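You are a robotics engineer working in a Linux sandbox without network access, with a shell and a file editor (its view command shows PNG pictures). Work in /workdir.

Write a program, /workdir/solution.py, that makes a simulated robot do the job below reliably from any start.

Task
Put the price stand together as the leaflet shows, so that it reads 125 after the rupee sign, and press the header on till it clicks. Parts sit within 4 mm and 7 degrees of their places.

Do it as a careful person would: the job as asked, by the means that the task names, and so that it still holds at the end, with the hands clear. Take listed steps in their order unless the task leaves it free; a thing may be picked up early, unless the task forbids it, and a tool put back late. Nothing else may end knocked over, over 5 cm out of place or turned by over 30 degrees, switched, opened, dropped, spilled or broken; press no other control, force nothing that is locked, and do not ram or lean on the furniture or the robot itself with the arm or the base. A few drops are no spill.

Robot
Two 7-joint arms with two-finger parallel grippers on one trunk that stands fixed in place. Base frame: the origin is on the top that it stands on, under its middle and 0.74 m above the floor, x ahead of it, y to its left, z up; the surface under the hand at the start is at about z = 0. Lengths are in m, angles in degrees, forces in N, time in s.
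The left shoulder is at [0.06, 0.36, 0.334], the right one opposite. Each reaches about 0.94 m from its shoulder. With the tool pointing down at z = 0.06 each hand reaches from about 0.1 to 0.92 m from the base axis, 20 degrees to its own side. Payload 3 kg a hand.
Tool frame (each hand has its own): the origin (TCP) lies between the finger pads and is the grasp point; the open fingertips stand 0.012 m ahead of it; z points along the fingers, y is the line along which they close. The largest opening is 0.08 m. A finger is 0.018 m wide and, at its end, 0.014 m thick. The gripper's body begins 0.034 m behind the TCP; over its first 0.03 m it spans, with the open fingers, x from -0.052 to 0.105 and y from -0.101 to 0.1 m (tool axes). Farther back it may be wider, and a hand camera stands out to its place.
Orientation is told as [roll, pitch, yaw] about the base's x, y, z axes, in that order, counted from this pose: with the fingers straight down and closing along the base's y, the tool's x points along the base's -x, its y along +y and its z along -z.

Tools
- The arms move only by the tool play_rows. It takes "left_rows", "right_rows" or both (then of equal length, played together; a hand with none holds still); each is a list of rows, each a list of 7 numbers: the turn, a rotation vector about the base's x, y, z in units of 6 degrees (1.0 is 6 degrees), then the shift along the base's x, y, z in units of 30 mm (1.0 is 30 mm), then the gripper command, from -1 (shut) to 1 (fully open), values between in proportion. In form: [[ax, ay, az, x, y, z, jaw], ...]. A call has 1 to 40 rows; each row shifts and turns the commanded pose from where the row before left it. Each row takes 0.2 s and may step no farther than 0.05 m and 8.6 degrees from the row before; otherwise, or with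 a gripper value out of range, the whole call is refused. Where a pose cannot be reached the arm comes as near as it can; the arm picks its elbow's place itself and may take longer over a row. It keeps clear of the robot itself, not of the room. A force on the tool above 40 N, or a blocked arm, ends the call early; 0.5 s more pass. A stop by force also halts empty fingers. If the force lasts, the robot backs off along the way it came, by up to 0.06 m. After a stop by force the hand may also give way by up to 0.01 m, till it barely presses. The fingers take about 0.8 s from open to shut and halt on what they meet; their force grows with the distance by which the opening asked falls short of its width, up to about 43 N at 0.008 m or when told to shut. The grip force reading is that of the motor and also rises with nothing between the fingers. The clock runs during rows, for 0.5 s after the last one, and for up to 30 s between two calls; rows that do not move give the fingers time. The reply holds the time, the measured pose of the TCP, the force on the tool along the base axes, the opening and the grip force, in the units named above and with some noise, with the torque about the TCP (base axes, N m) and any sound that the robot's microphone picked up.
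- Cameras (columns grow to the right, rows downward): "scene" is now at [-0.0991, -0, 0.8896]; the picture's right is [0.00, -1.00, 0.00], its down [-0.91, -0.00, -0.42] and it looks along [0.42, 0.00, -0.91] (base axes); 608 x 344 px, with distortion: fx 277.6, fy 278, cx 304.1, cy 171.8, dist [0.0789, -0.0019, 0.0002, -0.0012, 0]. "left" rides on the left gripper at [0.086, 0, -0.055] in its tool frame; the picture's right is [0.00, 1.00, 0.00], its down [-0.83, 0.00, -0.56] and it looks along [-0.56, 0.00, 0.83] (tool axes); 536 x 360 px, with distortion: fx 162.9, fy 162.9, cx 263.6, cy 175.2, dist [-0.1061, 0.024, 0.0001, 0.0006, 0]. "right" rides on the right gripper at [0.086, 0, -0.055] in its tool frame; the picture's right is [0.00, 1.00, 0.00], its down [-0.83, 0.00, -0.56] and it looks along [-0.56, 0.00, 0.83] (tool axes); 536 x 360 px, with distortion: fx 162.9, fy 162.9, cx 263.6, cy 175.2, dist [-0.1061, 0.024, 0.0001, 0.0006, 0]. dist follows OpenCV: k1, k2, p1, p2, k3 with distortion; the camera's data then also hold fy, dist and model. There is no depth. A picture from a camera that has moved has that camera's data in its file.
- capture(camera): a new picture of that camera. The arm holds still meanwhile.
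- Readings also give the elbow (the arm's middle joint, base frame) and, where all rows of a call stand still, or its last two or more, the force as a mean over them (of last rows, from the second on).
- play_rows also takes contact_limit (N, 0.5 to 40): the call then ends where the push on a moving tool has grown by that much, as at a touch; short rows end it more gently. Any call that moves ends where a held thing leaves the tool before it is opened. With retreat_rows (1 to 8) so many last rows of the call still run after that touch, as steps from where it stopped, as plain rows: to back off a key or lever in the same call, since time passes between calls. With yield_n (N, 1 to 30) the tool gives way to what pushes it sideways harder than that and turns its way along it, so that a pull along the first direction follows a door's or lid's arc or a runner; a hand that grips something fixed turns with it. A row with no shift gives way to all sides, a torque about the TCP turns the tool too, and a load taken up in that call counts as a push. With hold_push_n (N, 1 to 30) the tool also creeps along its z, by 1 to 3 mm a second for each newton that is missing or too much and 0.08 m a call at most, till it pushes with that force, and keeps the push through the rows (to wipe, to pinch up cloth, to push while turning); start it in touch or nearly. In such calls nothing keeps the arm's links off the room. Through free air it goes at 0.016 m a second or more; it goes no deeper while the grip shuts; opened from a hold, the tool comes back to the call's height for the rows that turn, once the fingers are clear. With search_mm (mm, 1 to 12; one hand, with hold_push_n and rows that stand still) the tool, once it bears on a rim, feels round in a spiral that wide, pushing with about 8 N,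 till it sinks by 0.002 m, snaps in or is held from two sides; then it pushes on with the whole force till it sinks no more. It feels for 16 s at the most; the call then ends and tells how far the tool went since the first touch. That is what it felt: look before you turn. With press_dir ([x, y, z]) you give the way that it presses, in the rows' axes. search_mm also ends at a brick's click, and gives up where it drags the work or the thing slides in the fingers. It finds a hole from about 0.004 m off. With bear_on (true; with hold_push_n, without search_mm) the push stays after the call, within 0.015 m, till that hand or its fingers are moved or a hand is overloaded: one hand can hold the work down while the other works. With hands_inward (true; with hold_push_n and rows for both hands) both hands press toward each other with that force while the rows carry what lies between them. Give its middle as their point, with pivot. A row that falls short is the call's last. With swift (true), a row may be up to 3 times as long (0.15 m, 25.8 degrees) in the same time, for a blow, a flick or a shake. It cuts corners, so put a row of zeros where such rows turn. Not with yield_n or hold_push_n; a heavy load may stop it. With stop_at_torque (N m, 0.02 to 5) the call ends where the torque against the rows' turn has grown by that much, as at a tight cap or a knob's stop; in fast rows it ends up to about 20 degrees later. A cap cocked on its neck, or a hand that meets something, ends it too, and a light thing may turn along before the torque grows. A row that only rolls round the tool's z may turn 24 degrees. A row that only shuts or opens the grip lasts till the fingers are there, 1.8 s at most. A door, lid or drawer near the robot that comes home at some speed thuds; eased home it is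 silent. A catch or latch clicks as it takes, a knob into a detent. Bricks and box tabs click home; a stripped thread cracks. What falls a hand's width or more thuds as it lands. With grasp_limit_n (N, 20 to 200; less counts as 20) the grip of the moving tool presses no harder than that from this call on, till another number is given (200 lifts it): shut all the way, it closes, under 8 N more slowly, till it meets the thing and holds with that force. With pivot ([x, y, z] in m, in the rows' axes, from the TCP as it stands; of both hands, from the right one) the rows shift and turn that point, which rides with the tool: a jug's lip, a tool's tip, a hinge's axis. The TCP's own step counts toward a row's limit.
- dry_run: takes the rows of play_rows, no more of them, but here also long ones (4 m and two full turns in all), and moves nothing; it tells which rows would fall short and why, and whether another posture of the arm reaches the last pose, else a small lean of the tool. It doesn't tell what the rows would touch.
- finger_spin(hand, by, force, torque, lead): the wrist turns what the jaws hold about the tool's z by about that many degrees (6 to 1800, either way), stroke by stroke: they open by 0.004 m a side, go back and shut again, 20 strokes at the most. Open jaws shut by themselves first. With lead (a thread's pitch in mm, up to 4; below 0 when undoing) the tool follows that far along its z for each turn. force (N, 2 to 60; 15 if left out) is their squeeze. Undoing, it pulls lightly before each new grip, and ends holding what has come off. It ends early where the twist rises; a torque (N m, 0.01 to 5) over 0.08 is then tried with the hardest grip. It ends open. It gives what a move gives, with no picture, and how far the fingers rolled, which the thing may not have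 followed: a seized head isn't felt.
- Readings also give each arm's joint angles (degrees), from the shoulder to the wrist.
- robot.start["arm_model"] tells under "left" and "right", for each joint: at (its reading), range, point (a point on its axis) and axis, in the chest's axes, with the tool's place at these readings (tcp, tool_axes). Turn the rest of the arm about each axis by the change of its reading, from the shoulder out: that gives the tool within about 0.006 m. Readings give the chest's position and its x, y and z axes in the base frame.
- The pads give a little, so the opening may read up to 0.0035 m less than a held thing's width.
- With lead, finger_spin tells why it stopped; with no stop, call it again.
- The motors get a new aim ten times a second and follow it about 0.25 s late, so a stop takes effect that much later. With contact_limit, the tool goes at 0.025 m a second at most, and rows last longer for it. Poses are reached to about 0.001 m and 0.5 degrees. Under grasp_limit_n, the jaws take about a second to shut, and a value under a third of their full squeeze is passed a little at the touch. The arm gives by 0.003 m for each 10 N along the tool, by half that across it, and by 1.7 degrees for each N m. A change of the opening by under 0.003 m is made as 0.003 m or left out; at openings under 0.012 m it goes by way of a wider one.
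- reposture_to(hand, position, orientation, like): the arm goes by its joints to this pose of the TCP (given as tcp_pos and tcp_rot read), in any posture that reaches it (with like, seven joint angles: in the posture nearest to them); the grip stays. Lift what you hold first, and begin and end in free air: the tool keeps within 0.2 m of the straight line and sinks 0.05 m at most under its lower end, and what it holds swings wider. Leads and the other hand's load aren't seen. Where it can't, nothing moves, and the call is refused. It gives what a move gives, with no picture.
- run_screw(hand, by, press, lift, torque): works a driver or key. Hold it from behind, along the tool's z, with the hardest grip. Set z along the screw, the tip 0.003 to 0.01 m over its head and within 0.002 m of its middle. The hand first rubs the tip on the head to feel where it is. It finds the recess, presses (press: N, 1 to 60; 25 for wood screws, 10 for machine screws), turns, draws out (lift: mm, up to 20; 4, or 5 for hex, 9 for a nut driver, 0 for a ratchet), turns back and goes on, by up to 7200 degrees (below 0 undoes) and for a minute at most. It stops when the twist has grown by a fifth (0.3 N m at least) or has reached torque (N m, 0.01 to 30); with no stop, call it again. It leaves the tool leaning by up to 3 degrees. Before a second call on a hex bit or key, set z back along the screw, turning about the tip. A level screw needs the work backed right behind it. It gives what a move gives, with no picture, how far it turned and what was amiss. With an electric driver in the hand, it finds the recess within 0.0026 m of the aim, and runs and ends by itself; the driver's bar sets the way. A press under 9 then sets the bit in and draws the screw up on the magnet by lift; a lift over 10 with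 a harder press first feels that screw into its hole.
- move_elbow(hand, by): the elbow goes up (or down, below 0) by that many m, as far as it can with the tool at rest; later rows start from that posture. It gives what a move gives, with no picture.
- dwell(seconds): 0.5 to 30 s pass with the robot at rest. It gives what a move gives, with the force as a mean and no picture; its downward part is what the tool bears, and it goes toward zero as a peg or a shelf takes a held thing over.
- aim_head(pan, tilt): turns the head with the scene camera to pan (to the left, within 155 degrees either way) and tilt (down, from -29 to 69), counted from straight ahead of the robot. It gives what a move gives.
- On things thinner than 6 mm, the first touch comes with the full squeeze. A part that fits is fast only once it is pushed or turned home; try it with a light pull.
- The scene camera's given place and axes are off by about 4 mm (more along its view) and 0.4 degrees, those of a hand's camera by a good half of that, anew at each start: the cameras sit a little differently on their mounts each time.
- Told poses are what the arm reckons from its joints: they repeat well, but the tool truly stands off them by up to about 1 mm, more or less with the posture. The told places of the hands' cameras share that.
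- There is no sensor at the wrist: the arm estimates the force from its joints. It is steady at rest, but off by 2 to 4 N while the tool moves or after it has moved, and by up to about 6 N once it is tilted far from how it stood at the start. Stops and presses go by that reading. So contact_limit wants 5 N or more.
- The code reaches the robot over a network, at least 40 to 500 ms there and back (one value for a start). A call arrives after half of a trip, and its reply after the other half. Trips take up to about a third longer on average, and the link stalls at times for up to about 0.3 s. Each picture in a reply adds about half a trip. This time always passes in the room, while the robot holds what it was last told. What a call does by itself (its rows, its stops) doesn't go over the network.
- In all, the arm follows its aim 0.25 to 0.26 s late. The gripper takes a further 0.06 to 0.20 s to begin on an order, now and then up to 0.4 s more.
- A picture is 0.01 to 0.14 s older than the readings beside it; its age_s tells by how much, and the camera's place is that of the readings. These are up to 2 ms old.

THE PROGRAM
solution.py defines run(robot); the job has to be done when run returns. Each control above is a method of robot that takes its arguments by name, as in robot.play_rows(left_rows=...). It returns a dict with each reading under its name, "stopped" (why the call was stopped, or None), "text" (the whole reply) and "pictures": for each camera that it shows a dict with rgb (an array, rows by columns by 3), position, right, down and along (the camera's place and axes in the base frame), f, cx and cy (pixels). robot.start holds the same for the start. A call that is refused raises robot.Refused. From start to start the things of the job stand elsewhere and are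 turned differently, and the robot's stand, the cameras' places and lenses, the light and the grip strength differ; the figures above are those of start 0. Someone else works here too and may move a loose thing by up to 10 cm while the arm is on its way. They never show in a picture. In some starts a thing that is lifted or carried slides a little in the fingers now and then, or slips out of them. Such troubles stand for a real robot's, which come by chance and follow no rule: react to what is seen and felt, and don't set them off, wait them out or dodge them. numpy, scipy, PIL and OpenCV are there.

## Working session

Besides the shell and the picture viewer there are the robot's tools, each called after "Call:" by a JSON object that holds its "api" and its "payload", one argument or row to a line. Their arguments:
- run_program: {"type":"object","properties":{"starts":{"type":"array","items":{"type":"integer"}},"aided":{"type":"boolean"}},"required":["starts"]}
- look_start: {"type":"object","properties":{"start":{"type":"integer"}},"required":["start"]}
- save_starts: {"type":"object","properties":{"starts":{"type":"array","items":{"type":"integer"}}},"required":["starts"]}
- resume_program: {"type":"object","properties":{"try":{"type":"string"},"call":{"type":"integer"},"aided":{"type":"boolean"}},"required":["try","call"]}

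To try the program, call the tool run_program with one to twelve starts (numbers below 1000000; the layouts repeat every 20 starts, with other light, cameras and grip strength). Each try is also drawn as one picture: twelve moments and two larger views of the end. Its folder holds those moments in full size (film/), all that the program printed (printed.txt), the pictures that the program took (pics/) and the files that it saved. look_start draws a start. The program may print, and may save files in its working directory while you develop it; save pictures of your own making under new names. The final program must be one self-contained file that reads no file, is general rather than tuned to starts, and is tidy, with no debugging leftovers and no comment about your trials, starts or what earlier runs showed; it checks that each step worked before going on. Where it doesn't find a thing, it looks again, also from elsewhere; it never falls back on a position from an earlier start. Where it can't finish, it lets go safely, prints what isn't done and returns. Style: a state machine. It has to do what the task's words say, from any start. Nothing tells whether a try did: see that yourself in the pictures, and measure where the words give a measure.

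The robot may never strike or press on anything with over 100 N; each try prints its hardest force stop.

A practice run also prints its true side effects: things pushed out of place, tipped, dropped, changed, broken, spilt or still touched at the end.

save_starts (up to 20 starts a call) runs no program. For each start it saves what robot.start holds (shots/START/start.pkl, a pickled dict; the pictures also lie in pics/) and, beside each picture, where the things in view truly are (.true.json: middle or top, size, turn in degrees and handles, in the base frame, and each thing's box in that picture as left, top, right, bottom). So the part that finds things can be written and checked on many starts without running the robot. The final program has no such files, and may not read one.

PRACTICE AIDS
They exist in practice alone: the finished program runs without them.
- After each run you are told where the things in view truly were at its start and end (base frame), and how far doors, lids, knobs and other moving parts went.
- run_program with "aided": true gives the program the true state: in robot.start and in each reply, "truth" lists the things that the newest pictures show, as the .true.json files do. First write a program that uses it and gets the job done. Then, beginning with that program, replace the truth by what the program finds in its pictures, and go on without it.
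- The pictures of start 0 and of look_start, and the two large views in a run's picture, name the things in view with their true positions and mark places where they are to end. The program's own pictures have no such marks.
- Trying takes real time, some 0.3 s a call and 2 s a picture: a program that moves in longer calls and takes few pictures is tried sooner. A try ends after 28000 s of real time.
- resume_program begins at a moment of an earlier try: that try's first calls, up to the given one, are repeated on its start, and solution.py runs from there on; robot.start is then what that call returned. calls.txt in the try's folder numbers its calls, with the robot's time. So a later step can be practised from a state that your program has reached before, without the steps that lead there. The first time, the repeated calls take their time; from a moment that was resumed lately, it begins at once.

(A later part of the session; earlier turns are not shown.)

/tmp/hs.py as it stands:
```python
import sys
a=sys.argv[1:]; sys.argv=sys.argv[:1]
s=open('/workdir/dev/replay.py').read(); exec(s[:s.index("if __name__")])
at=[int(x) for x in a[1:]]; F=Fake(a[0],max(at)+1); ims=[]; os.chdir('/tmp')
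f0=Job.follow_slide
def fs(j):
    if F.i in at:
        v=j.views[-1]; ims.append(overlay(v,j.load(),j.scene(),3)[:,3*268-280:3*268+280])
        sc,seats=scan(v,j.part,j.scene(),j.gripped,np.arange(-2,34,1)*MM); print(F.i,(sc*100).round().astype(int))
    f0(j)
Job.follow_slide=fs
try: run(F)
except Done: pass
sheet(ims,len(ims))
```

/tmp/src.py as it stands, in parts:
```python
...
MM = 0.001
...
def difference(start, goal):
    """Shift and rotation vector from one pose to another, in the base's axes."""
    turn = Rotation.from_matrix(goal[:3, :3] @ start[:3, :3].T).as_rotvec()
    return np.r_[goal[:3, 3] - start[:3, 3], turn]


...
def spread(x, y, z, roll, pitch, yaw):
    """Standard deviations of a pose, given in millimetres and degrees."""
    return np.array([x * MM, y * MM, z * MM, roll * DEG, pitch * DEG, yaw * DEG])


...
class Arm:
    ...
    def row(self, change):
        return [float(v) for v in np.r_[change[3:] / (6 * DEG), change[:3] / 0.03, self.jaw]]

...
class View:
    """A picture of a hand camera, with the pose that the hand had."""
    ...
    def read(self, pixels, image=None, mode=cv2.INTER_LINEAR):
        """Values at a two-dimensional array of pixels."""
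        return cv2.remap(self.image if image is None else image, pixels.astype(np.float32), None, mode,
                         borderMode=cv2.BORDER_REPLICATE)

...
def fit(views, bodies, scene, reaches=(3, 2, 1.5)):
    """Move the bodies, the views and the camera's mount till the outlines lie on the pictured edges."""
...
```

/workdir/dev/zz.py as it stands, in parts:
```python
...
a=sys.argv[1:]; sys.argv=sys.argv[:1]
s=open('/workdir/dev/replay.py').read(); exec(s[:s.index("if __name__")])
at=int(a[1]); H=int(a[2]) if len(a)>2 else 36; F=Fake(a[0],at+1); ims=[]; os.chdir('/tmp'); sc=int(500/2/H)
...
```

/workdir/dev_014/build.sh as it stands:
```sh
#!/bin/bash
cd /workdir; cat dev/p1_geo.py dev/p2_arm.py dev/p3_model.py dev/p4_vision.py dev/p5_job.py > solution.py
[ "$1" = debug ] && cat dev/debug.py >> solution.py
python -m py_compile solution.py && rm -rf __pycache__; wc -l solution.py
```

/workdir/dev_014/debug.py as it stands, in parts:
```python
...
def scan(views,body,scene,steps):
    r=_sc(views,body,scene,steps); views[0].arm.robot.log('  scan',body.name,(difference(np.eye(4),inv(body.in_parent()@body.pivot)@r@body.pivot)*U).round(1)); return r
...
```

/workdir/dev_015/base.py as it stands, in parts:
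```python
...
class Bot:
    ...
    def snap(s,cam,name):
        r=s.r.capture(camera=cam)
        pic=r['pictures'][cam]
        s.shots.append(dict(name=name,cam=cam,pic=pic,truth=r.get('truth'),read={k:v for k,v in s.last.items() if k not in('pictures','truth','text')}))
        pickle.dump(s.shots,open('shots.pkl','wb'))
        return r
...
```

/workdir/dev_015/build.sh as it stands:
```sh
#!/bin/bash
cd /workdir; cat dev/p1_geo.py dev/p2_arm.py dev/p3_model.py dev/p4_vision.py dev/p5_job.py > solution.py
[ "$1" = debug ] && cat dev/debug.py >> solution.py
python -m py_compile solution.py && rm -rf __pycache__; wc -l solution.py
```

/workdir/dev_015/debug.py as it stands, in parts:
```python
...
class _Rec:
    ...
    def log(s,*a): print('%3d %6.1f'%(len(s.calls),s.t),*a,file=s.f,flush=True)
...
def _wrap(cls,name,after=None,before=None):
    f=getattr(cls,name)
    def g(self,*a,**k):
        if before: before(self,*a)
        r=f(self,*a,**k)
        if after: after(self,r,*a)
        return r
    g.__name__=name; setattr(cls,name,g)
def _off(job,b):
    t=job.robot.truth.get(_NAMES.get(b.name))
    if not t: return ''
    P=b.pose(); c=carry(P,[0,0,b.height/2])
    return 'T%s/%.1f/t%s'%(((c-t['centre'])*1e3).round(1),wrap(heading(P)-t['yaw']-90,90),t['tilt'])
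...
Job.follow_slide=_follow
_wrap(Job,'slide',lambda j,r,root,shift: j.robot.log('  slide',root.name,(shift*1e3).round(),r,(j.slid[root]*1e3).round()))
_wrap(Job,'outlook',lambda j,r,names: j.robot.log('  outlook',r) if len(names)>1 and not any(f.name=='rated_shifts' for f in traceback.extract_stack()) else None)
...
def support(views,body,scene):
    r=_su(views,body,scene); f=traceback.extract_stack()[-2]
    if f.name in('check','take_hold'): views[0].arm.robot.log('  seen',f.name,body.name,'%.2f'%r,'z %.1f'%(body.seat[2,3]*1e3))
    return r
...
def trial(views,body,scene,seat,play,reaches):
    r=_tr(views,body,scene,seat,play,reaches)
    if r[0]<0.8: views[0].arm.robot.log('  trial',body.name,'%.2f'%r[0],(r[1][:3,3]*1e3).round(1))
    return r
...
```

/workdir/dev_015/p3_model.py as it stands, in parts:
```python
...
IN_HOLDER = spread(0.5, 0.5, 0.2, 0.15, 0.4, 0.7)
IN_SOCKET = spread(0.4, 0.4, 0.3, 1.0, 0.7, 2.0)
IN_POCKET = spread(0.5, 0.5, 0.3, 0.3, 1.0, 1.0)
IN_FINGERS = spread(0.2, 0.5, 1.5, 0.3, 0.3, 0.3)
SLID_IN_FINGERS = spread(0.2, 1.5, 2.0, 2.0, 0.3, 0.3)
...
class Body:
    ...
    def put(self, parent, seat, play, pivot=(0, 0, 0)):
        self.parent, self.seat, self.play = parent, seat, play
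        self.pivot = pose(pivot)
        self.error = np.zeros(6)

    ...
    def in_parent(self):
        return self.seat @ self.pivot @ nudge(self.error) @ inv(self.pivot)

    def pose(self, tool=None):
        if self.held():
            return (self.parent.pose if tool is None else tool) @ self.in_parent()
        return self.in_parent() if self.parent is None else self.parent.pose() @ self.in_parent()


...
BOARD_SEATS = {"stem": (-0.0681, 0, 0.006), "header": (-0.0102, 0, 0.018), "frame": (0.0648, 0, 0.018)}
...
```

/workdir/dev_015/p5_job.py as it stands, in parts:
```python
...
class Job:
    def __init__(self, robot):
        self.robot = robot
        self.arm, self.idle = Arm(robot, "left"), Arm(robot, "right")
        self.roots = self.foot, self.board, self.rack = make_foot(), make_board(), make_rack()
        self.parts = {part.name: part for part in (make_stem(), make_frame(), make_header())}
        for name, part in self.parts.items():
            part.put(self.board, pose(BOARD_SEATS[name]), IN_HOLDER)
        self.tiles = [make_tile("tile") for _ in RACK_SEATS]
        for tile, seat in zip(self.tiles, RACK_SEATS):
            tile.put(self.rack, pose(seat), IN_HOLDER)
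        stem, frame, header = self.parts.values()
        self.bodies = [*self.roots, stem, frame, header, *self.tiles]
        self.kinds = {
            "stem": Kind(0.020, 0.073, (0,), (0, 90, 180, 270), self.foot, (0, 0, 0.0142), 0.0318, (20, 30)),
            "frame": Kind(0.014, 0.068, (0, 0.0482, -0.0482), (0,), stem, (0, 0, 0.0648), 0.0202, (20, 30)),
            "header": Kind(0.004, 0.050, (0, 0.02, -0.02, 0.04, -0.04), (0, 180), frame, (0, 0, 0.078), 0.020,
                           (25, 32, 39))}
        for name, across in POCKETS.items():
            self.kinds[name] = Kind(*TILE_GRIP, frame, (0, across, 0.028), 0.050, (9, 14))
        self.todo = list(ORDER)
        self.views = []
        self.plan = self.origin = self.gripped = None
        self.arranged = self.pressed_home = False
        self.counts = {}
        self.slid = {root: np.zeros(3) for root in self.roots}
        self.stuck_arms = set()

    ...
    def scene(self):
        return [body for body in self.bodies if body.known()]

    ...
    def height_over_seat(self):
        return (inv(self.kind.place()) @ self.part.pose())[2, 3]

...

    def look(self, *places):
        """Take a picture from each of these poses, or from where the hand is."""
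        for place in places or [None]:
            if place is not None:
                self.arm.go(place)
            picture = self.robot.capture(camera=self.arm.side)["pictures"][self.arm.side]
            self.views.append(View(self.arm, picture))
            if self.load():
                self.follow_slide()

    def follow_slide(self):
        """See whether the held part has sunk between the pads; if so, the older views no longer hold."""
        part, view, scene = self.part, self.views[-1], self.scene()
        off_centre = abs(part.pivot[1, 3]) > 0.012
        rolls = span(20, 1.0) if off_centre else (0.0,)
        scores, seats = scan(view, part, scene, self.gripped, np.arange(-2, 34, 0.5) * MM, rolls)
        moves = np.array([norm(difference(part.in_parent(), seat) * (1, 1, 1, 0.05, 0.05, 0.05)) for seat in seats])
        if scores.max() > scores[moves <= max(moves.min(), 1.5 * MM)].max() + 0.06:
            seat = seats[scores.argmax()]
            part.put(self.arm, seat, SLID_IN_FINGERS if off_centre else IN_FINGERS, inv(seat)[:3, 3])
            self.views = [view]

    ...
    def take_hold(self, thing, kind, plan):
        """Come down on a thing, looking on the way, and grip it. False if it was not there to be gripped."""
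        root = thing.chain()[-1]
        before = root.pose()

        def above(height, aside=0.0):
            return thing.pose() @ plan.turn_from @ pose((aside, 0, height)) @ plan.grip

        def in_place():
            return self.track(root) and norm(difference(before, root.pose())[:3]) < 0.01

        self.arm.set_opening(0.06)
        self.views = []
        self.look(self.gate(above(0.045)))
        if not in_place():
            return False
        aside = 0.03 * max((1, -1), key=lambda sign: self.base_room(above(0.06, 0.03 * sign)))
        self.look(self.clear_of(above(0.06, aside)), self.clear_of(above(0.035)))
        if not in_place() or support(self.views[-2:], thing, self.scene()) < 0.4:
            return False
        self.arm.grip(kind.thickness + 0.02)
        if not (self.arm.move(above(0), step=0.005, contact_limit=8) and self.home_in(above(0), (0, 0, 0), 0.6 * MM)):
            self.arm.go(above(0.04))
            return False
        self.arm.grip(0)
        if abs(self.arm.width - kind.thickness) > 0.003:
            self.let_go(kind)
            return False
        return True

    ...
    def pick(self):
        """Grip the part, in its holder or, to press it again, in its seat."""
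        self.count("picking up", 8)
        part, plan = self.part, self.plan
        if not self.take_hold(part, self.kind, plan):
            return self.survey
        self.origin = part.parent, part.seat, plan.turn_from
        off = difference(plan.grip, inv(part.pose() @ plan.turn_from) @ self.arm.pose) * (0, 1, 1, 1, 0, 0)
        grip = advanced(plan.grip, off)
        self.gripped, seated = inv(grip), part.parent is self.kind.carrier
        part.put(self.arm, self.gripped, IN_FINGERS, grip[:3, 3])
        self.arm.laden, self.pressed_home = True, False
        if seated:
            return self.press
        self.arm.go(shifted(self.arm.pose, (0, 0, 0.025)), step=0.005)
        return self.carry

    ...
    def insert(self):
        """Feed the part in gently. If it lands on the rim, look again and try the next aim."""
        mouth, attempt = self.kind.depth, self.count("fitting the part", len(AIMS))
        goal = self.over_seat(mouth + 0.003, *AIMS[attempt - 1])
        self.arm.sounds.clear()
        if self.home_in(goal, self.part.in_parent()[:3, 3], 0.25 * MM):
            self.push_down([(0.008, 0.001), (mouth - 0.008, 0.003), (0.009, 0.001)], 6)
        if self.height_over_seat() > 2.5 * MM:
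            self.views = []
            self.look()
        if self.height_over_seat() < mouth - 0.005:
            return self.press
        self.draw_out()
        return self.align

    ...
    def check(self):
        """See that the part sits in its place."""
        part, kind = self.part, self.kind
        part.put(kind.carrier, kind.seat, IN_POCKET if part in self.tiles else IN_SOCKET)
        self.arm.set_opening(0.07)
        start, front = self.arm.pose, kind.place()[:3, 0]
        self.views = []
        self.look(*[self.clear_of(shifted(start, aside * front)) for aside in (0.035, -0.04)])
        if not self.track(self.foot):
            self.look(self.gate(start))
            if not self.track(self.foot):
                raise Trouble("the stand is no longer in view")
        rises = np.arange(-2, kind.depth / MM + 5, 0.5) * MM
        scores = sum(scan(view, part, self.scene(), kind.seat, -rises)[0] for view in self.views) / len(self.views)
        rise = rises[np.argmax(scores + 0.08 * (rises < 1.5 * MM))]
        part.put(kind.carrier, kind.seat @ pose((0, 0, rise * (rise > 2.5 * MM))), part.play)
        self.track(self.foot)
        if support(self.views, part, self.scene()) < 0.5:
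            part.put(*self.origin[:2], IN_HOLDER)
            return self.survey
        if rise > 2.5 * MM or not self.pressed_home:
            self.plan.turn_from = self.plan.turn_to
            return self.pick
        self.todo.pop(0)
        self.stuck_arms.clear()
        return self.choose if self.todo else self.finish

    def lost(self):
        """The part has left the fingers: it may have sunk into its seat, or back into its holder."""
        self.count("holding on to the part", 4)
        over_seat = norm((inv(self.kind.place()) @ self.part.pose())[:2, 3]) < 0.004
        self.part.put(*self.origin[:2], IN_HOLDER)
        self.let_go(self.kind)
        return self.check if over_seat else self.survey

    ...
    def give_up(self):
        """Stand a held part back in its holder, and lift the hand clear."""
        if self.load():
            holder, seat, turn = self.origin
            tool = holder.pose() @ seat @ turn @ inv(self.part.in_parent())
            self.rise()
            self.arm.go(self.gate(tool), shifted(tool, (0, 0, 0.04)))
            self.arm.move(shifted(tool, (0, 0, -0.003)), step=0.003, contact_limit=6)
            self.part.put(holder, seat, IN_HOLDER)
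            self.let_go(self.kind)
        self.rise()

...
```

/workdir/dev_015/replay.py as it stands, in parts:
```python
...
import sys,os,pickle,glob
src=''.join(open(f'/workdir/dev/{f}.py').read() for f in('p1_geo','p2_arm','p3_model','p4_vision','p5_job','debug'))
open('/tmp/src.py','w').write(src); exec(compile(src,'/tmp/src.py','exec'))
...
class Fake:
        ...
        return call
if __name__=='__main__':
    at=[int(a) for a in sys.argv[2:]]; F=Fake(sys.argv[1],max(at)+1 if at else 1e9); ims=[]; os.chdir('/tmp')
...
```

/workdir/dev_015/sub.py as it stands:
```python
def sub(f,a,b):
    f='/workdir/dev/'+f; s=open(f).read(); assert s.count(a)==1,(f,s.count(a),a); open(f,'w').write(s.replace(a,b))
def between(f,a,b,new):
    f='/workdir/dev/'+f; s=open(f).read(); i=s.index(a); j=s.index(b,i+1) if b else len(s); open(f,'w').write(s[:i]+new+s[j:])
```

```bash
cd /workdir && awk '$1>=480' runs/015_start75/log.txt | grep -E "INSERT|pushed|home_in" | sed 's/  */ /g' | cut -c1-130 | head -30;  awk '$1>=160 && $1<=240' runs/015_start72/log.txt | grep -E "INSERT|pushed|home_in" | sed 's/  */ /g' | cut -c1-130 | head -14; cat > solution.py <<'E'
def run(robot):
    s=robot.start; side='left' if s['left_width']<0.03 else 'right'
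    print(s[side+'_tcp_pos'])
    r=robot.play_rows(**{side+'_rows':[[0,0,0,0,0,0,-1]]*3},hold_push_n=8,search_mm=3,press_dir=[0,0,-1])
    print([l for l in r['text'].split('\n') if l.startswith(('t:','the ','stopped','heard',side+'_tcp',side+'_mean'))])
E
```

```text
493 562.5 home_in True [-0.27 -0.32 1.07 0.01 -0.1 0.18] F [0.6 0.7 0.7]
505 576.4 INSERT ['5'] l h=56.8 F=[ 0.5 -0.2 0.9] w=4.3 D [1.4 0.5 0.5] mount [-0.33 0.77 -0.32 -0.14 0.05 -0.03]
508 580.3 home_in True [ 0.11 0.11 0.13 0.07 -0.04 0.23] F [ 1. 1.2 -0.4]
509 582.2 pushed 6 h=49.32 over mouth -0.68 F [0.6 0.4 1.2]
518 589.5 INSERT ['5'] l h=57.3 F=[ 0.6 -0.9 2.3] w=4.0 D [1.3 0.5 0.8] mount [-0.36 0.63 -0.48 -0.14 0.05 -0.02]
528 598.9 home_in True [ 0.19 -0.38 2.14 -0.06 -0.16 0.08] F [ 0.7 -1. 0.4]
529 601.3 pushed 6 h=49.43 over mouth -0.57 F [ 0.1 -1.4 2.5]
538 609.2 INSERT ['5'] l h=56.9 F=[ 0.2 -0.4 1.4] w=4.0 D [1.6 0.6 0.2] mount [-0.38 0.43 -0.62 -0.15 0.06 -0.03]
542 613.8 home_in True [-0.23 0.08 1.4 -0.11 -0.05 -0.08] F [1.1 0.9 1.2]
543 616.2 pushed 6 h=48.78 over mouth -1.22 F [1.3 0. 2.2]
552 624.1 INSERT ['5'] l h=56.7 F=[0.4 0.2 0.1] w=4.0 D [1.8 0.7 0.3] mount [-0.39 0.27 -0.73 -0.16 0.05 -0.02]
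554 627.2 home_in True [-0.22 -0.03 2.15 -0.28 0.18 -0.01] F [-0.7 0.1 0.2]
555 629.9 pushed 6 h=49.04 over mouth -0.96 F [-0.3 -0.3 2.1]
564 637.7 INSERT ['5'] l h=57.1 F=[-0.3 1.2 0.7] w=4.0 D [2.3 0.2 0.7] mount [-0.43 0.15 -0.83 -0.17 0.06 -0.04]
566 640.8 home_in True [ 0.26 -0.09 1.18 -0.24 0.11 -0.04] F [ 0.3 -0.3 1.1]
567 643.4 pushed 6 h=49.08 over mouth -0.92 F [0. 0.4 1.9]
576 651.2 INSERT ['5'] l h=56.4 F=[ 1.2 0.8 -0.2] w=4.0 D [1.5 0.1 0.7] mount [-0.43 0.04 -0.91 -0.19 0.06 -0.04]
581 656.5 home_in True [-0.05 -0.33 0.34 0. -0.11 -0.1 ] F [ 1.8 -0.2 0.4]
582 658.8 pushed 6 h=49.24 over mouth -0.76 F [ 1.1 -0.8 2. ]
591 666.3 INSERT ['5'] l h=57.4 F=[0.2 0.2 1.2] w=4.0 D [1.7 0.4 0.6] mount [-0.41 -0.05 -0.96 -0.21 0.06 -0.04]
597 672.6 home_in True [ 0.13 -0.15 1.17 -0.07 -0.21 -0.12] F [1.3 0.8 0.4]
598 675.1 pushed 6 h=48.67 over mouth -1.33 F [0.4 0.3 0.5]
607 682.7 INSERT ['5'] l h=56.4 F=[ 1.4 -0.2 -0.5] w=4.0 D [1.9 0.6 0.5] mount [-0.42 -0.14 -1.02 -0.22 0.06 -0.04]
610 686.4 home_in True [ 0.03 -0.05 0.44 0.13 0.27 0.03] F [0.1 0.1 1.1]
611 688.8 pushed 6 h=48.74 over mouth -1.26 F [-0.2 -1.3 2.4]
620 696.5 INSERT ['5'] l h=57.1 F=[ 0.9 -1.4 -0.6] w=4.0 D [ 1.5 -0.8 0.3] mount [-0.42 -0.21 -1.05 -0.23 0.06 -0.04]
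632 707.5 home_in True [-0.76 0.13 0.47 0.13 0.4 -0.09] F [0.5 0.1 1.4]
633 714.2 pushed 6 h=0.37 over mouth -49.63 F [0.1 0.4 2.3]
667 761.7 home_in True [ 0.46 0.11 -0.23 0.02 -0.19 -0.02] F [ 0.8 -2.6 -0.2]
679 776.8 INSERT ['header'] r h=26.4 F=[ 1.1 -2.1 -1.7] w=4.0 D [-0.9 -0.4 -0.5] mount [-0.12 0.45 -1.77 -0.07 -0.03 0.23]
169 264.1 INSERT ['rupee'] l h=56.9 F=[-0.5 -0.7 0. ] w=3.6 D [-1.5 1.1 0.8] mount [-1.19 2.74 -6.64 -0.2 -0.04 -0.06]
178 274.6 home_in True [ 0.23 0.24 0.38 -0.28 0.28 0.14] F [-1.1 -0.2 -0.2]
179 276.6 pushed 6 h=49.88 over mouth -0.12 F [0.6 0.8 0.8]
188 285.9 INSERT ['rupee'] l h=58.2 F=[-0.9 1.3 1.1] w=3.6 D [-0.8 1.9 1.2] mount [-1.34 2.84 -6.58 -0.2 -0.03 -0.06]
189 288.4 home_in True [ 0.06 0.14 -0.27 0.2 -0.17 -0.07] F [-0.4 0.1 0.7]
190 290.4 pushed 6 h=50.03 over mouth 0.03 F [-0.6 0.7 0.1]
199 299.3 INSERT ['rupee'] l h=58.0 F=[-1.2 1.5 0.3] w=3.6 D [-0.9 1.7 0.9] mount [-1.41 2.87 -6.56 -0.21 -0.04 -0.02]
207 308.9 home_in True [ 0.11 -0.11 1.27 0.26 -0.02 0.05] F [-0.5 1.4 0.5]
208 311.2 pushed 6 h=50.57 over mouth 0.57 F [-0.5 0.3 1.5]
217 320.0 INSERT ['rupee'] l h=57.7 F=[-0.2 -0.1 0.6] w=3.6 D [-1.2 2.2 0.8] mount [-1.47 2.9 -6.52 -0.23 -0.03 -0.01]
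222 326.5 home_in True [ 0.18 0.2 0.05 0.06 -0.03 0.15] F [0.4 1.4 0.8]
223 332.9 pushed 6 h=1.05 over mouth -48.95 F [-0.5 0.5 0.5]
239 354.2 home_in True [ 0.12 -0.51 -0.1 -0.14 -0.21 -0.05] F [-1. 1.2 1.2]
```

Call:
{"api": "resume_program", "payload": {
  "try": "015_start75",
  "call": 508,
  "aided": true
}}

```text
start 75: the program ran to its end; ended at 602 s after 1 calls; force stops 0; side effects: tile five is still touched; picture: runs/017_start75/film.png
truly, at the start (base frame, m): price stand foot middle [0.198, 0.027, 0.023], turned -49.0 degrees; square stem middle [0.159, 0.281, 0.049], turned -96.0 degrees; price frame middle [0.291, 0.267, 0.057], turned -96.0 degrees; rupee sign tile middle [0.182, -0.207, 0.043], turned -88.0 degrees; figure one tile middle [0.254, -0.269, 0.065], turned -88.0 degrees; figure two tile middle [0.25, -0.141, 0.065], turned -88.0 degrees; figure five tile middle [0.18, -0.143, 0.043], turned -88.0 degrees; offer header middle [0.216, 0.274, 0.053], turned -96.0 degrees; figure three tile middle [0.252, -0.205, 0.065], turned -88.0 degrees; tile holder middle [0.217, -0.206, 0.02], turned -88.0 degrees; figure seven tile middle [0.184, -0.271, 0.043], turned -88.0 degrees; price stand leaflet middle [0.485, 0.057, 0.133], turned -97.0 degrees
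truly, at the end (base frame, m): price stand foot middle [0.2, 0.028, 0.023], turned -49.0 degrees; figure two tile middle [0.243, -0.141, 0.065], turned -88.0 degrees; offer header middle [0.257, 0.275, 0.053], turned -96.0 degrees; figure three tile middle [0.252, -0.205, 0.065], turned -88.0 degrees; tile holder middle [0.217, -0.206, 0.02], turned -88.0 degrees; figure seven tile middle [0.184, -0.271, 0.043], turned -88.0 degrees; price stand leaflet middle [0.485, 0.057, 0.133], turned -97.0 degrees; parts holder middle [0.266, 0.271, 0.017], turned -96.0 degrees; rakhi packet middle [-0.085, -0.675, 0.009], turned -87.0 degrees
[0.1482, -0.0167, 0.2237]
['t: 601.6', 'left_tcp_pos: [0.1462, -0.0169, 0.1688]', 'left_tcp_rot: [0.4, -1.5, -138.8]', 'left_mean force: [-1.8, -1.72, 6.71]', 'the left tool went since the first touch: [-0.0015, 0.0009, -0.0018]']
```

Call:
{"api": "resume_program", "payload": {
  "try": "015_start72",
  "call": 178,
  "aided": true
}}

```text
start 72: the program ran to its end; ended at 296 s after 1 calls; force stops 0; side effects: tile rupee is still touched; picture: runs/018_start72/film.png
truly, at the start (base frame, m): price stand foot middle [0.229, 0.008, 0.023], turned 51.0 degrees; square stem middle [0.21, 0.254, 0.049], turned -84.0 degrees; price frame middle [0.343, 0.267, 0.057], turned -84.0 degrees; rupee sign tile middle [0.245, -0.206, 0.043], turned -93.0 degrees; figure one tile middle [0.312, -0.273, 0.065], turned -93.0 degrees; figure two tile middle [0.318, -0.146, 0.065], turned -93.0 degrees; figure five tile middle [0.248, -0.142, 0.043], turned -93.0 degrees; offer header middle [0.268, 0.259, 0.053], turned -84.0 degrees; price stand leaflet middle [0.514, -0.014, 0.133], turned -90.0 degrees;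 parts holder middle [0.278, 0.26, 0.017], turned -84.0 degrees; figure three tile middle [0.315, -0.21, 0.065], turned -93.0 degrees; tile holder middle [0.28, -0.208, 0.02], turned -93.0 degrees; figure seven tile middle [0.242, -0.27, 0.043], turned -93.0 degrees
truly, at the end (base frame, m): price stand foot middle [0.229, 0.007, 0.023], turned 51.0 degrees; square stem middle [0.229, 0.008, 0.057], turned -128.0 degrees; price frame middle [0.228, 0.01, 0.118], turned -128.0 degrees; rupee sign tile middle [0.272, 0.069, 0.139], turned -128.0 degrees; figure one tile middle [0.312, -0.273, 0.065], turned -93.0 degrees; figure two tile middle [0.318, -0.146, 0.065], turned -93.0 degrees; figure five tile middle [0.248, -0.142, 0.043], turned -93.0 degrees; offer header middle [0.267, 0.259, 0.053], turned -84.0 degrees; parts holder middle [0.277, 0.26, 0.017], turned -84.0 degrees; price stand leaflet middle [0.514, -0.014, 0.133], turned -90.0 degrees; figure three tile middle [0.315, -0.21, 0.065], turned -93.0 degrees; tile holder middle [0.28, -0.208, 0.02], turned -93.0 degrees; figure seven tile middle [0.242, -0.27, 0.043], turned -93.0 degrees; rakhi packet middle [-0.035, -0.675, 0.009], turned -87.0 degrees
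[0.2729, 0.0645, 0.24]
['t: 295.6', 'left_tcp_pos: [0.2715, 0.0713, 0.1831]', 'left_tcp_rot: [0.9, -2.2, -128.2]', 'left_mean force: [1.87, 2.8, 6.8]', 'the left tool went since the first touch: [-0.0021, 0.0071, -0.0039]']
```

```bash
cd /workdir && cat > solution.py <<'E'
import numpy as np
def run(robot):
    s=robot.start; side='left' if s['left_width']<0.03 else 'right'
    p0=np.array(s[side+'_tcp_pos']); a=np.radians(s[side+'_tcp_rot'][2]); u=np.array([np.cos(a),np.sin(a),0]); v=np.array([-u[1],u[0],0])
    cur=[p0]
    def play(rows,**k):
        r=robot.play_rows(**{side+'_rows':rows},**k); cur[0]=np.array(r[side+'_tcp_pos']); return r
    def to(p,step,**k):
        d=p-cur[0]; n=int(np.ceil(np.linalg.norm(d)/step)); return play([[0,0,0,*map(float,d/n/0.03),-1]]*n,**k)
    def rel(): d=cur[0]-p0; return (np.array([d@u,d@v,d[2]])*1e3).round(1)
    for du,dv in ((1.7,0),(-1.7,0),(0,1.5),(0,-1.5),(1.5,1.2),(-1.5,-1.2)):
        to(p0+(du*u+dv*v)/1e3+[0,0,0.003],0.003); a=rel()
        to(cur[0]-[0,0,0.014],0.001,contact_limit=6); b=rel(); t=''
        if b[2]>-8:
            r=play([[0,0,0,0,0,0,-1]]*2,hold_push_n=6,search_mm=4,press_dir=[0,0,-1])
            t=[l[:100] for l in r['text'].split('\n') if l.startswith(('t:','the ','stopped','heard'))]
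        print(a,b,rel(),t)
        to(np.r_[cur[0][:2],p0[2]+0.004],0.005)
E
```

```text
(no output)
```

Call:
{"api": "resume_program", "payload": {
  "try": "015_start72",
  "call": 178,
  "aided": true
}}

```text
start 72: the program ran to its end; ended at 416 s after 24 calls; force stops 0; side effects: tile rupee is still touched; picture: runs/019_start72/film.png
truly, at the start (base frame, m): price stand foot middle [0.229, 0.008, 0.023], turned 51.0 degrees; square stem middle [0.21, 0.254, 0.049], turned -84.0 degrees; price frame middle [0.343, 0.267, 0.057], turned -84.0 degrees; rupee sign tile middle [0.245, -0.206, 0.043], turned -93.0 degrees; figure one tile middle [0.312, -0.273, 0.065], turned -93.0 degrees; figure two tile middle [0.318, -0.146, 0.065], turned -93.0 degrees; figure five tile middle [0.248, -0.142, 0.043], turned -93.0 degrees; offer header middle [0.268, 0.259, 0.053], turned -84.0 degrees; price stand leaflet middle [0.514, -0.014, 0.133], turned -90.0 degrees; parts holder middle [0.278, 0.26, 0.017], turned -84.0 degrees; figure three tile middle [0.315, -0.21, 0.065], turned -93.0 degrees; tile holder middle [0.28, -0.208, 0.02], turned -93.0 degrees; figure seven tile middle [0.242, -0.27, 0.043], turned -93.0 degrees
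truly, at the end (base frame, m): price stand foot middle [0.229, 0.007, 0.023], turned 51.0 degrees; square stem middle [0.229, 0.007, 0.057], turned -129.0 degrees; price frame middle [0.229, 0.007, 0.118], turned -129.0 degrees; rupee sign tile middle [0.275, 0.064, 0.197], turned -129.0 degrees; figure one tile middle [0.312, -0.273, 0.065], turned -93.0 degrees; figure two tile middle [0.318, -0.146, 0.065], turned -93.0 degrees; figure five tile middle [0.248, -0.142, 0.043], turned -93.0 degrees; offer header middle [0.267, 0.259, 0.053], turned -84.0 degrees; price stand leaflet middle [0.514, -0.014, 0.133], turned -90.0 degrees; parts holder middle [0.277, 0.26, 0.017], turned -84.0 degrees; figure three tile middle [0.315, -0.21, 0.065], turned -93.0 degrees; tile holder middle [0.28, -0.208, 0.02], turned -93.0 degrees; figure seven tile middle [0.242, -0.27, 0.043], turned -93.0 degrees; rakhi packet middle [-0.035, -0.675, 0.009], turned -87.0 degrees
[1.9 0.  3.4] [ 1.9  0.7 -3.8] [-1.1 -3.3 -7.7] ['t: 296.4', 'the left tool went since the first touch: [-0.0005, 0.0051, -0.0038]']
[-1.4  0.4  2.5] [-1.6  0.2 -4.7] [ 0.7 -2.5 -6.2] ['t: 319.7', 'the left tool went since the first touch: [-0.0043, 0.0, -0.0011]']
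[-0.4  1.5  2.7] [-0.3  2.3 -6. ] [-2.4  4.6 -8. ] ['t: 343.3', 'the left tool went since the first touch: [0.0037, 0.0006, -0.0021]']
[-0.4 -0.7  2.9] [-0.7 -1.1 -5.6] [-2.7  3.3 -8.2] ['t: 366.8', 'the left tool went since the first touch: [0.0045, -0.001, -0.0021]']
[1.4 1.6 3.2] [ 0.9  2.3 -5.7] [-2.3  5.2 -9.1] ['t: 390.4', 'the left tool went since the first touch: [0.0045, 0.0006, -0.0031]']
[-1.3 -0.4  3.4] [-1.9 -0.9 -6.5] [-3.4  2.9 -8.8] ['t: 414.4', 'the left tool went since the first touch: [0.0042, -0.0009, -0.0023]']
```

```bash
cd /workdir
python - <<'E'
exec(open('/workdir/dev/sub.py').read())
f='p5_job.py'
sub(f,'''        if seated:
            return self.press
''','''        if seated:
            return self.press
        self.note_grip()
''')
sub(f,'''    def follow_slide(self):
''','''    def note_grip(self):
        """See how the part lies in the fingers while it still stands in its holder."""
        part = self.part
        self.views, part.play = [self.snap()], JUST_GRIPPED
        fit(self.views, [part], self.scene(), (6, 4, 2.5, 1.5))
        self.gripped = part.in_parent()
        part.put(self.arm, self.gripped, IN_FINGERS, part.pivot[:3, 3])

    def follow_slide(self):
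''')
sub(f,'''            picture = self.robot.capture(camera=self.arm.side)["pictures"][self.arm.side]
            self.views.append(View(self.arm, picture))
''','''            self.views.append(self.snap())
''')
sub(f,'''    def look(self, *places):
''','''    def snap(self):
        return View(self.arm, self.robot.capture(camera=self.arm.side)["pictures"][self.arm.side])

    def look(self, *places):
''')
sub('p3_model.py','''IN_FINGERS = ''','''JUST_GRIPPED = spread(0.2, 1.0, 0.3, 0.1, 0.3, 0.3)
IN_FINGERS = ''')
sub(f,'''        if self.height_over_seat() > 2.5 * MM:
            self.views = []
''','''        if self.todo[0] == "stem" and abs(self.height_over_seat() - mouth) < 0.004:
            self.arm.play([self.arm.row(np.zeros(6))] * 3, hold_push_n=10, search_mm=3, press_dir=[0, 0, -1])
        if self.height_over_seat() > 2.5 * MM:
            self.views = []
''')
sub('debug.py','''_wrap(Job,'slide',''','''_wrap(Job,'note_grip',lambda j,r: j.robot.log('  noted',(difference(j._g,j.gripped)*U).round(1),_off(j,j.part),'s%.2f'%support(j.views,j.part,j.scene())),before=lambda j: setattr(j,'_g',j.gripped))
_wrap(Job,'slide',''')
E
cat > /tmp/ref.py <<'E'
"""offline: use first in-hand view as the reference (if no slide), then scan later views"""
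import sys
a=sys.argv[1:]; sys.argv=sys.argv[:1]
s=open('/workdir/dev/replay.py').read().replace("/workdir/dev/{f}","/workdir/dev_015/{f}"); exec(s[:s.index("if __name__")])
F=Fake(a[0]); os.chdir('/tmp')
f0=Job.follow_slide; ref={}
def fs(j):
    v=j.views[-1]; p=j.part
    if p.name in('header','frame','stem'):
        if p.name not in ref:
            ref[p.name]=trial([v],p,j.scene(),j.gripped,spread(.2,1,.3,.1,.3,.3),(6,4,2.5,1.5))[1]; print(p.name,(difference(j.gripped,ref[p.name])*U).round(1))
            for g in (j.gripped,ref[p.name]):
                sc,seats=scan(v,p,j.scene(),g,np.arange(-2,20,1)*MM); print(F.i,(sc*100).round().astype(int))
    f0(j)
Job.follow_slide=fs
try: run(F)
except Done: pass
E
for s in 73 70; do python /tmp/ref.py 015_start$s & done; wait
```

```text
stem [-0.8 -0.7 -0.2  0.3 -0.  -0.1]
72 [82 78 57 46 32 27 22 24 27 27 30 37 34 27 19 14 16 16 15 15 20 20]
72 [70 85 66 59 49 36 26 18 24 29 30 36 37 30 24 16 13 16 15 14 15 19]
frame [-1.  -0.4 -0.1  0.2 -0.   0.1]
109 [56 59 59 59 58 57 53 49 47 44 41 40 39 38 36 35 33 31 32 31 31 30]
109 [51 66 69 66 63 62 59 55 47 40 39 37 36 35 35 32 31 30 30 31 30 30]
header [-1.2 -0.2  0.1  0.1 -0.   0.1]
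397 [60 61 63 63 65 70 75 80 82 83 83 82 81 79 77 73 69 66 64 61 58 55]
397 [82 86 88 88 88 87 86 83 80 79 77 72 67 62 56 53 52 52 50 49 49 49]
The stand reads: rupee 1 2 5
stem [ 1.2  0.2 -0.5 -0.1  0.   0.1]
103 [36 74 82 61 57 56 48 41 26 25 23 23 17 18 16 17 21 18 16 20 19 19]
103 [35 83 88 59 50 50 46 41 23 21 15 17 15 17 17 16 19 16 16 18 17 16]
frame [-0.8  0.4  0.  -0.   0.   0.1]
300 [47 50 54 49 49 49 50 50 52 51 48 49 49 49 49 50 49 50 49 47 45 44]
300 [53 62 66 63 60 56 55 56 54 54 52 48 49 48 47 47 46 48 46 45 43 39]
header [-0.4  0.2  0.  -0.2 -0.  -0.1]
530 [50 47 47 51 54 50 46 45 43 43 42 41 40 37 38 39 41 42 42 42 41 39]
530 [51 49 49 52 57 55 46 44 44 44 44 44 42 40 37 35 36 37 39 41 40 42]
The stand reads: rupee 1 2 5Traceback (most recent call last):
  File "<stdin>", line 30, in <module>
  File "<string>", line 2, in sub
AssertionError: ('/workdir/dev/p3_model.py', 2, 'IN_FINGERS = ')
```

```bash
cd /workdir && python - <<'E'
exec(open('/workdir/dev/sub.py').read())
f='p5_job.py'
sub('p3_model.py','''\nIN_FINGERS = ''','''\nJUST_GRIPPED = spread(0.2, 1.0, 0.3, 0.1, 0.3, 0.3)
IN_FINGERS = ''')
sub(f,'''        if self.height_over_seat() > 2.5 * MM:
            self.views = []
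''','''        if self.todo[0] == "stem" and abs(self.height_over_seat() - mouth) < 0.004:
            self.arm.play([self.arm.row(np.zeros(6))] * 3, hold_push_n=10, search_mm=3, press_dir=[0, 0, -1])
        if self.height_over_seat() > 2.5 * MM:
            self.views = []
''')
sub('debug.py','''_wrap(Job,'slide',''','''_wrap(Job,'note_grip',lambda j,r: j.robot.log('  noted',(difference(j._g,j.gripped)*U).round(1),_off(j,j.part),'s%.2f'%support(j.views,j.part,j.scene())),before=lambda j: setattr(j,'_g',j.gripped))
_wrap(Job,'slide',''')
E
sed -i "s|s=open('/workdir/dev/replay.py').read();|s=open('/workdir/dev/replay.py').read().replace('/workdir/dev/{f}','/workdir/dev_015/{f}');|" /tmp/hs.py; grep "plan . header" runs/015_start70/log.txt; rm /tmp/a.png; python /tmp/hs.py 015_start70 530 532
```

```text
 68   63.9   plan r header c1.9 o-40 y90 l0 0>0
517  617.7   plan r header c1.6 o-20 y90 l8 0>0
530 [50 47 47 51 54 50 46 45 43 43 42 41 40 37 38 39 41 42 42 42 41 39 45 50 53 55 54 51 50 45 46 48 47 44 43 40]
532 [42 41 44 50 52 47 43 42 43 46 47 48 47 45 42 38 40 40 43 40 39 37 41 43 48 47 45 41 37 35 35 35 36 35 34 31]
```

View /tmp/a.png

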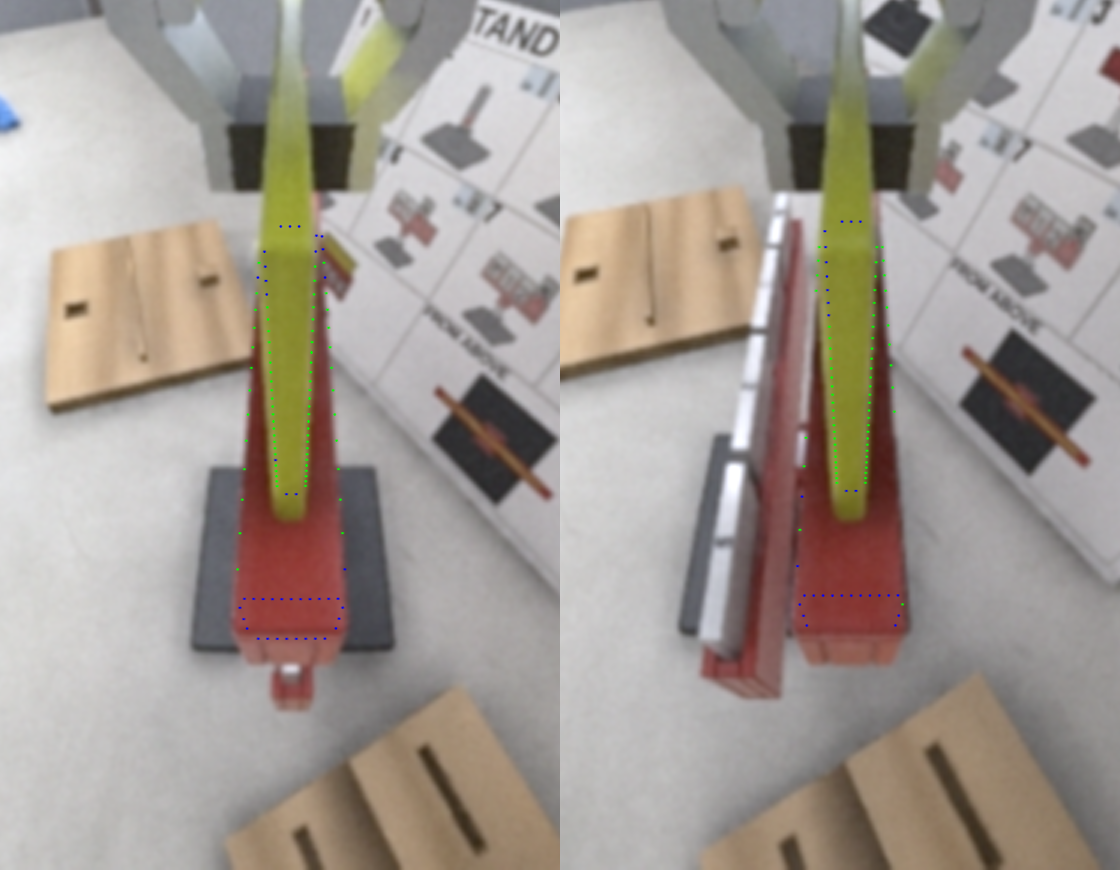

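```bash
cd /workdir && awk '$1>=517 && $1<=528' runs/015_start70/log.txt | sed 's/  */ /g' | cut -c1-200; python - <<'E'
exec(open('/workdir/dev/sub.py').read())
f='p5_job.py'
sub('p3_model.py','''IN_SOCKET = ''','''ON_RIB = spread(0.5, 4.0, 0.2, 0.15, 0.4, 0.7)
IN_SOCKET = ''')
sub(f,'''pose(BOARD_SEATS[name]), IN_HOLDER)''','''pose(BOARD_SEATS[name]), ON_RIB if name == "header" else IN_HOLDER)''')
sub(f,'''self.origin = part.parent, part.seat, plan.turn_from''','''self.origin = part.parent, part.seat, part.play, plan.turn_from''')
sub(f,'''            part.put(*self.origin[:2], IN_HOLDER)
            return self.survey''','''            part.put(*self.origin[:3])
            return self.survey''')
sub(f,'''        self.part.put(*self.origin[:2], IN_HOLDER)
''','''        self.part.put(*self.origin[:3])
''')
sub(f,'''            holder, seat, turn = self.origin''','''            holder, seat, play, turn = self.origin''')
sub(f,'''self.part.put(holder, seat, IN_HOLDER)''','''self.part.put(holder, seat, play)''')
sub(f,'''        if not in_place() or support(self.views[-2:], thing, self.scene()) < 0.4:
            return False
''','''        if not in_place():
            return False
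        fit(self.views, [thing], self.scene(), (6, 4, 2.5, 1.5))
        if support(self.views[-2:], thing, self.scene()) < 0.4:
            return False
''')
E
dev/build.sh debug
```

```text
517 617.7 plan r header c1.6 o-20 y90 l8 0>0
517 617.7 PICK ['header'] r 
519 620.5 track True 1 parts s0.91 T[-0.6 1.1 -8.5]/0.3/t0 ; header s0.86 [ 0.4 0. 0. 0. 0. -0.3] T[ 0.8 6. -0.4]/0.0/t0
523 623.9 track True 3 parts s0.95 T[-1. 0.3 -8.3]/0.1/t0 ; header s0.92 [ 0.3 -1. -0.1 -0. 0. -0.1] T[ 0.2 4.2 -0.3]/0.0/t0
523 623.9 seen take_hold header 0.93 z 18.0
524 625.7 grip 0.024 0.0244 F [-2.3 -1.2 -0.2]
525 628.0 home_in True [-0.48 -0.31 0.02 -0.15 0.14 -0.01] F [-1.8 -0.8 -0.1]
526 629.0 grip 0 0.004 F [-1.6 -1. -0.2]
527 630.6 CARRY ['header'] r h=-113.9 F=[-3.1 -0.1 -0.9] w=4.0 
1426 solution.py
```

```bash
cd /workdir && python - <<'E'
exec(open('/workdir/dev/sub.py').read())
f='p5_job.py'
sub(f,'''        if not in_place():
            return False
        fit(self.views, [thing], self.scene(), (6, 4, 2.5, 1.5))
        if support(self.views[-2:], thing, self.scene()) < 0.4:
            return False
''','''        if not in_place() or support(self.views[-2:], thing, self.scene()) < 0.4:
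            return False
''')
E
dev/build.sh debug; cat > dev/st.sh <<'E'
#!/bin/bash
# summary of a batch
cd /workdir; for d in runs/*$1*; do echo -n "${d#runs/}: "; grep INSERT $d/log.txt | sed "s/.*INSERT \['\([a-z0-9]*\)'\].*/\1/" | uniq -c | awk '{printf "%s:%s ", substr($2,1,2),$1}'; echo -n " slides $(grep -c SLIDE $d/log.txt) "; grep -E "LOST|BACK_OFF|GIVE_UP|Traceback" $d/log.txt | awk '{printf "| %s %s %s %s ", $1,$3,$4,$6}'; tail -1 $d/log.txt | awk '{print "t="$2}'; done
E
chmod +x dev/st.sh; rm -rf dev_020; cp -r dev dev_020
```

```text
1423 solution.py
```

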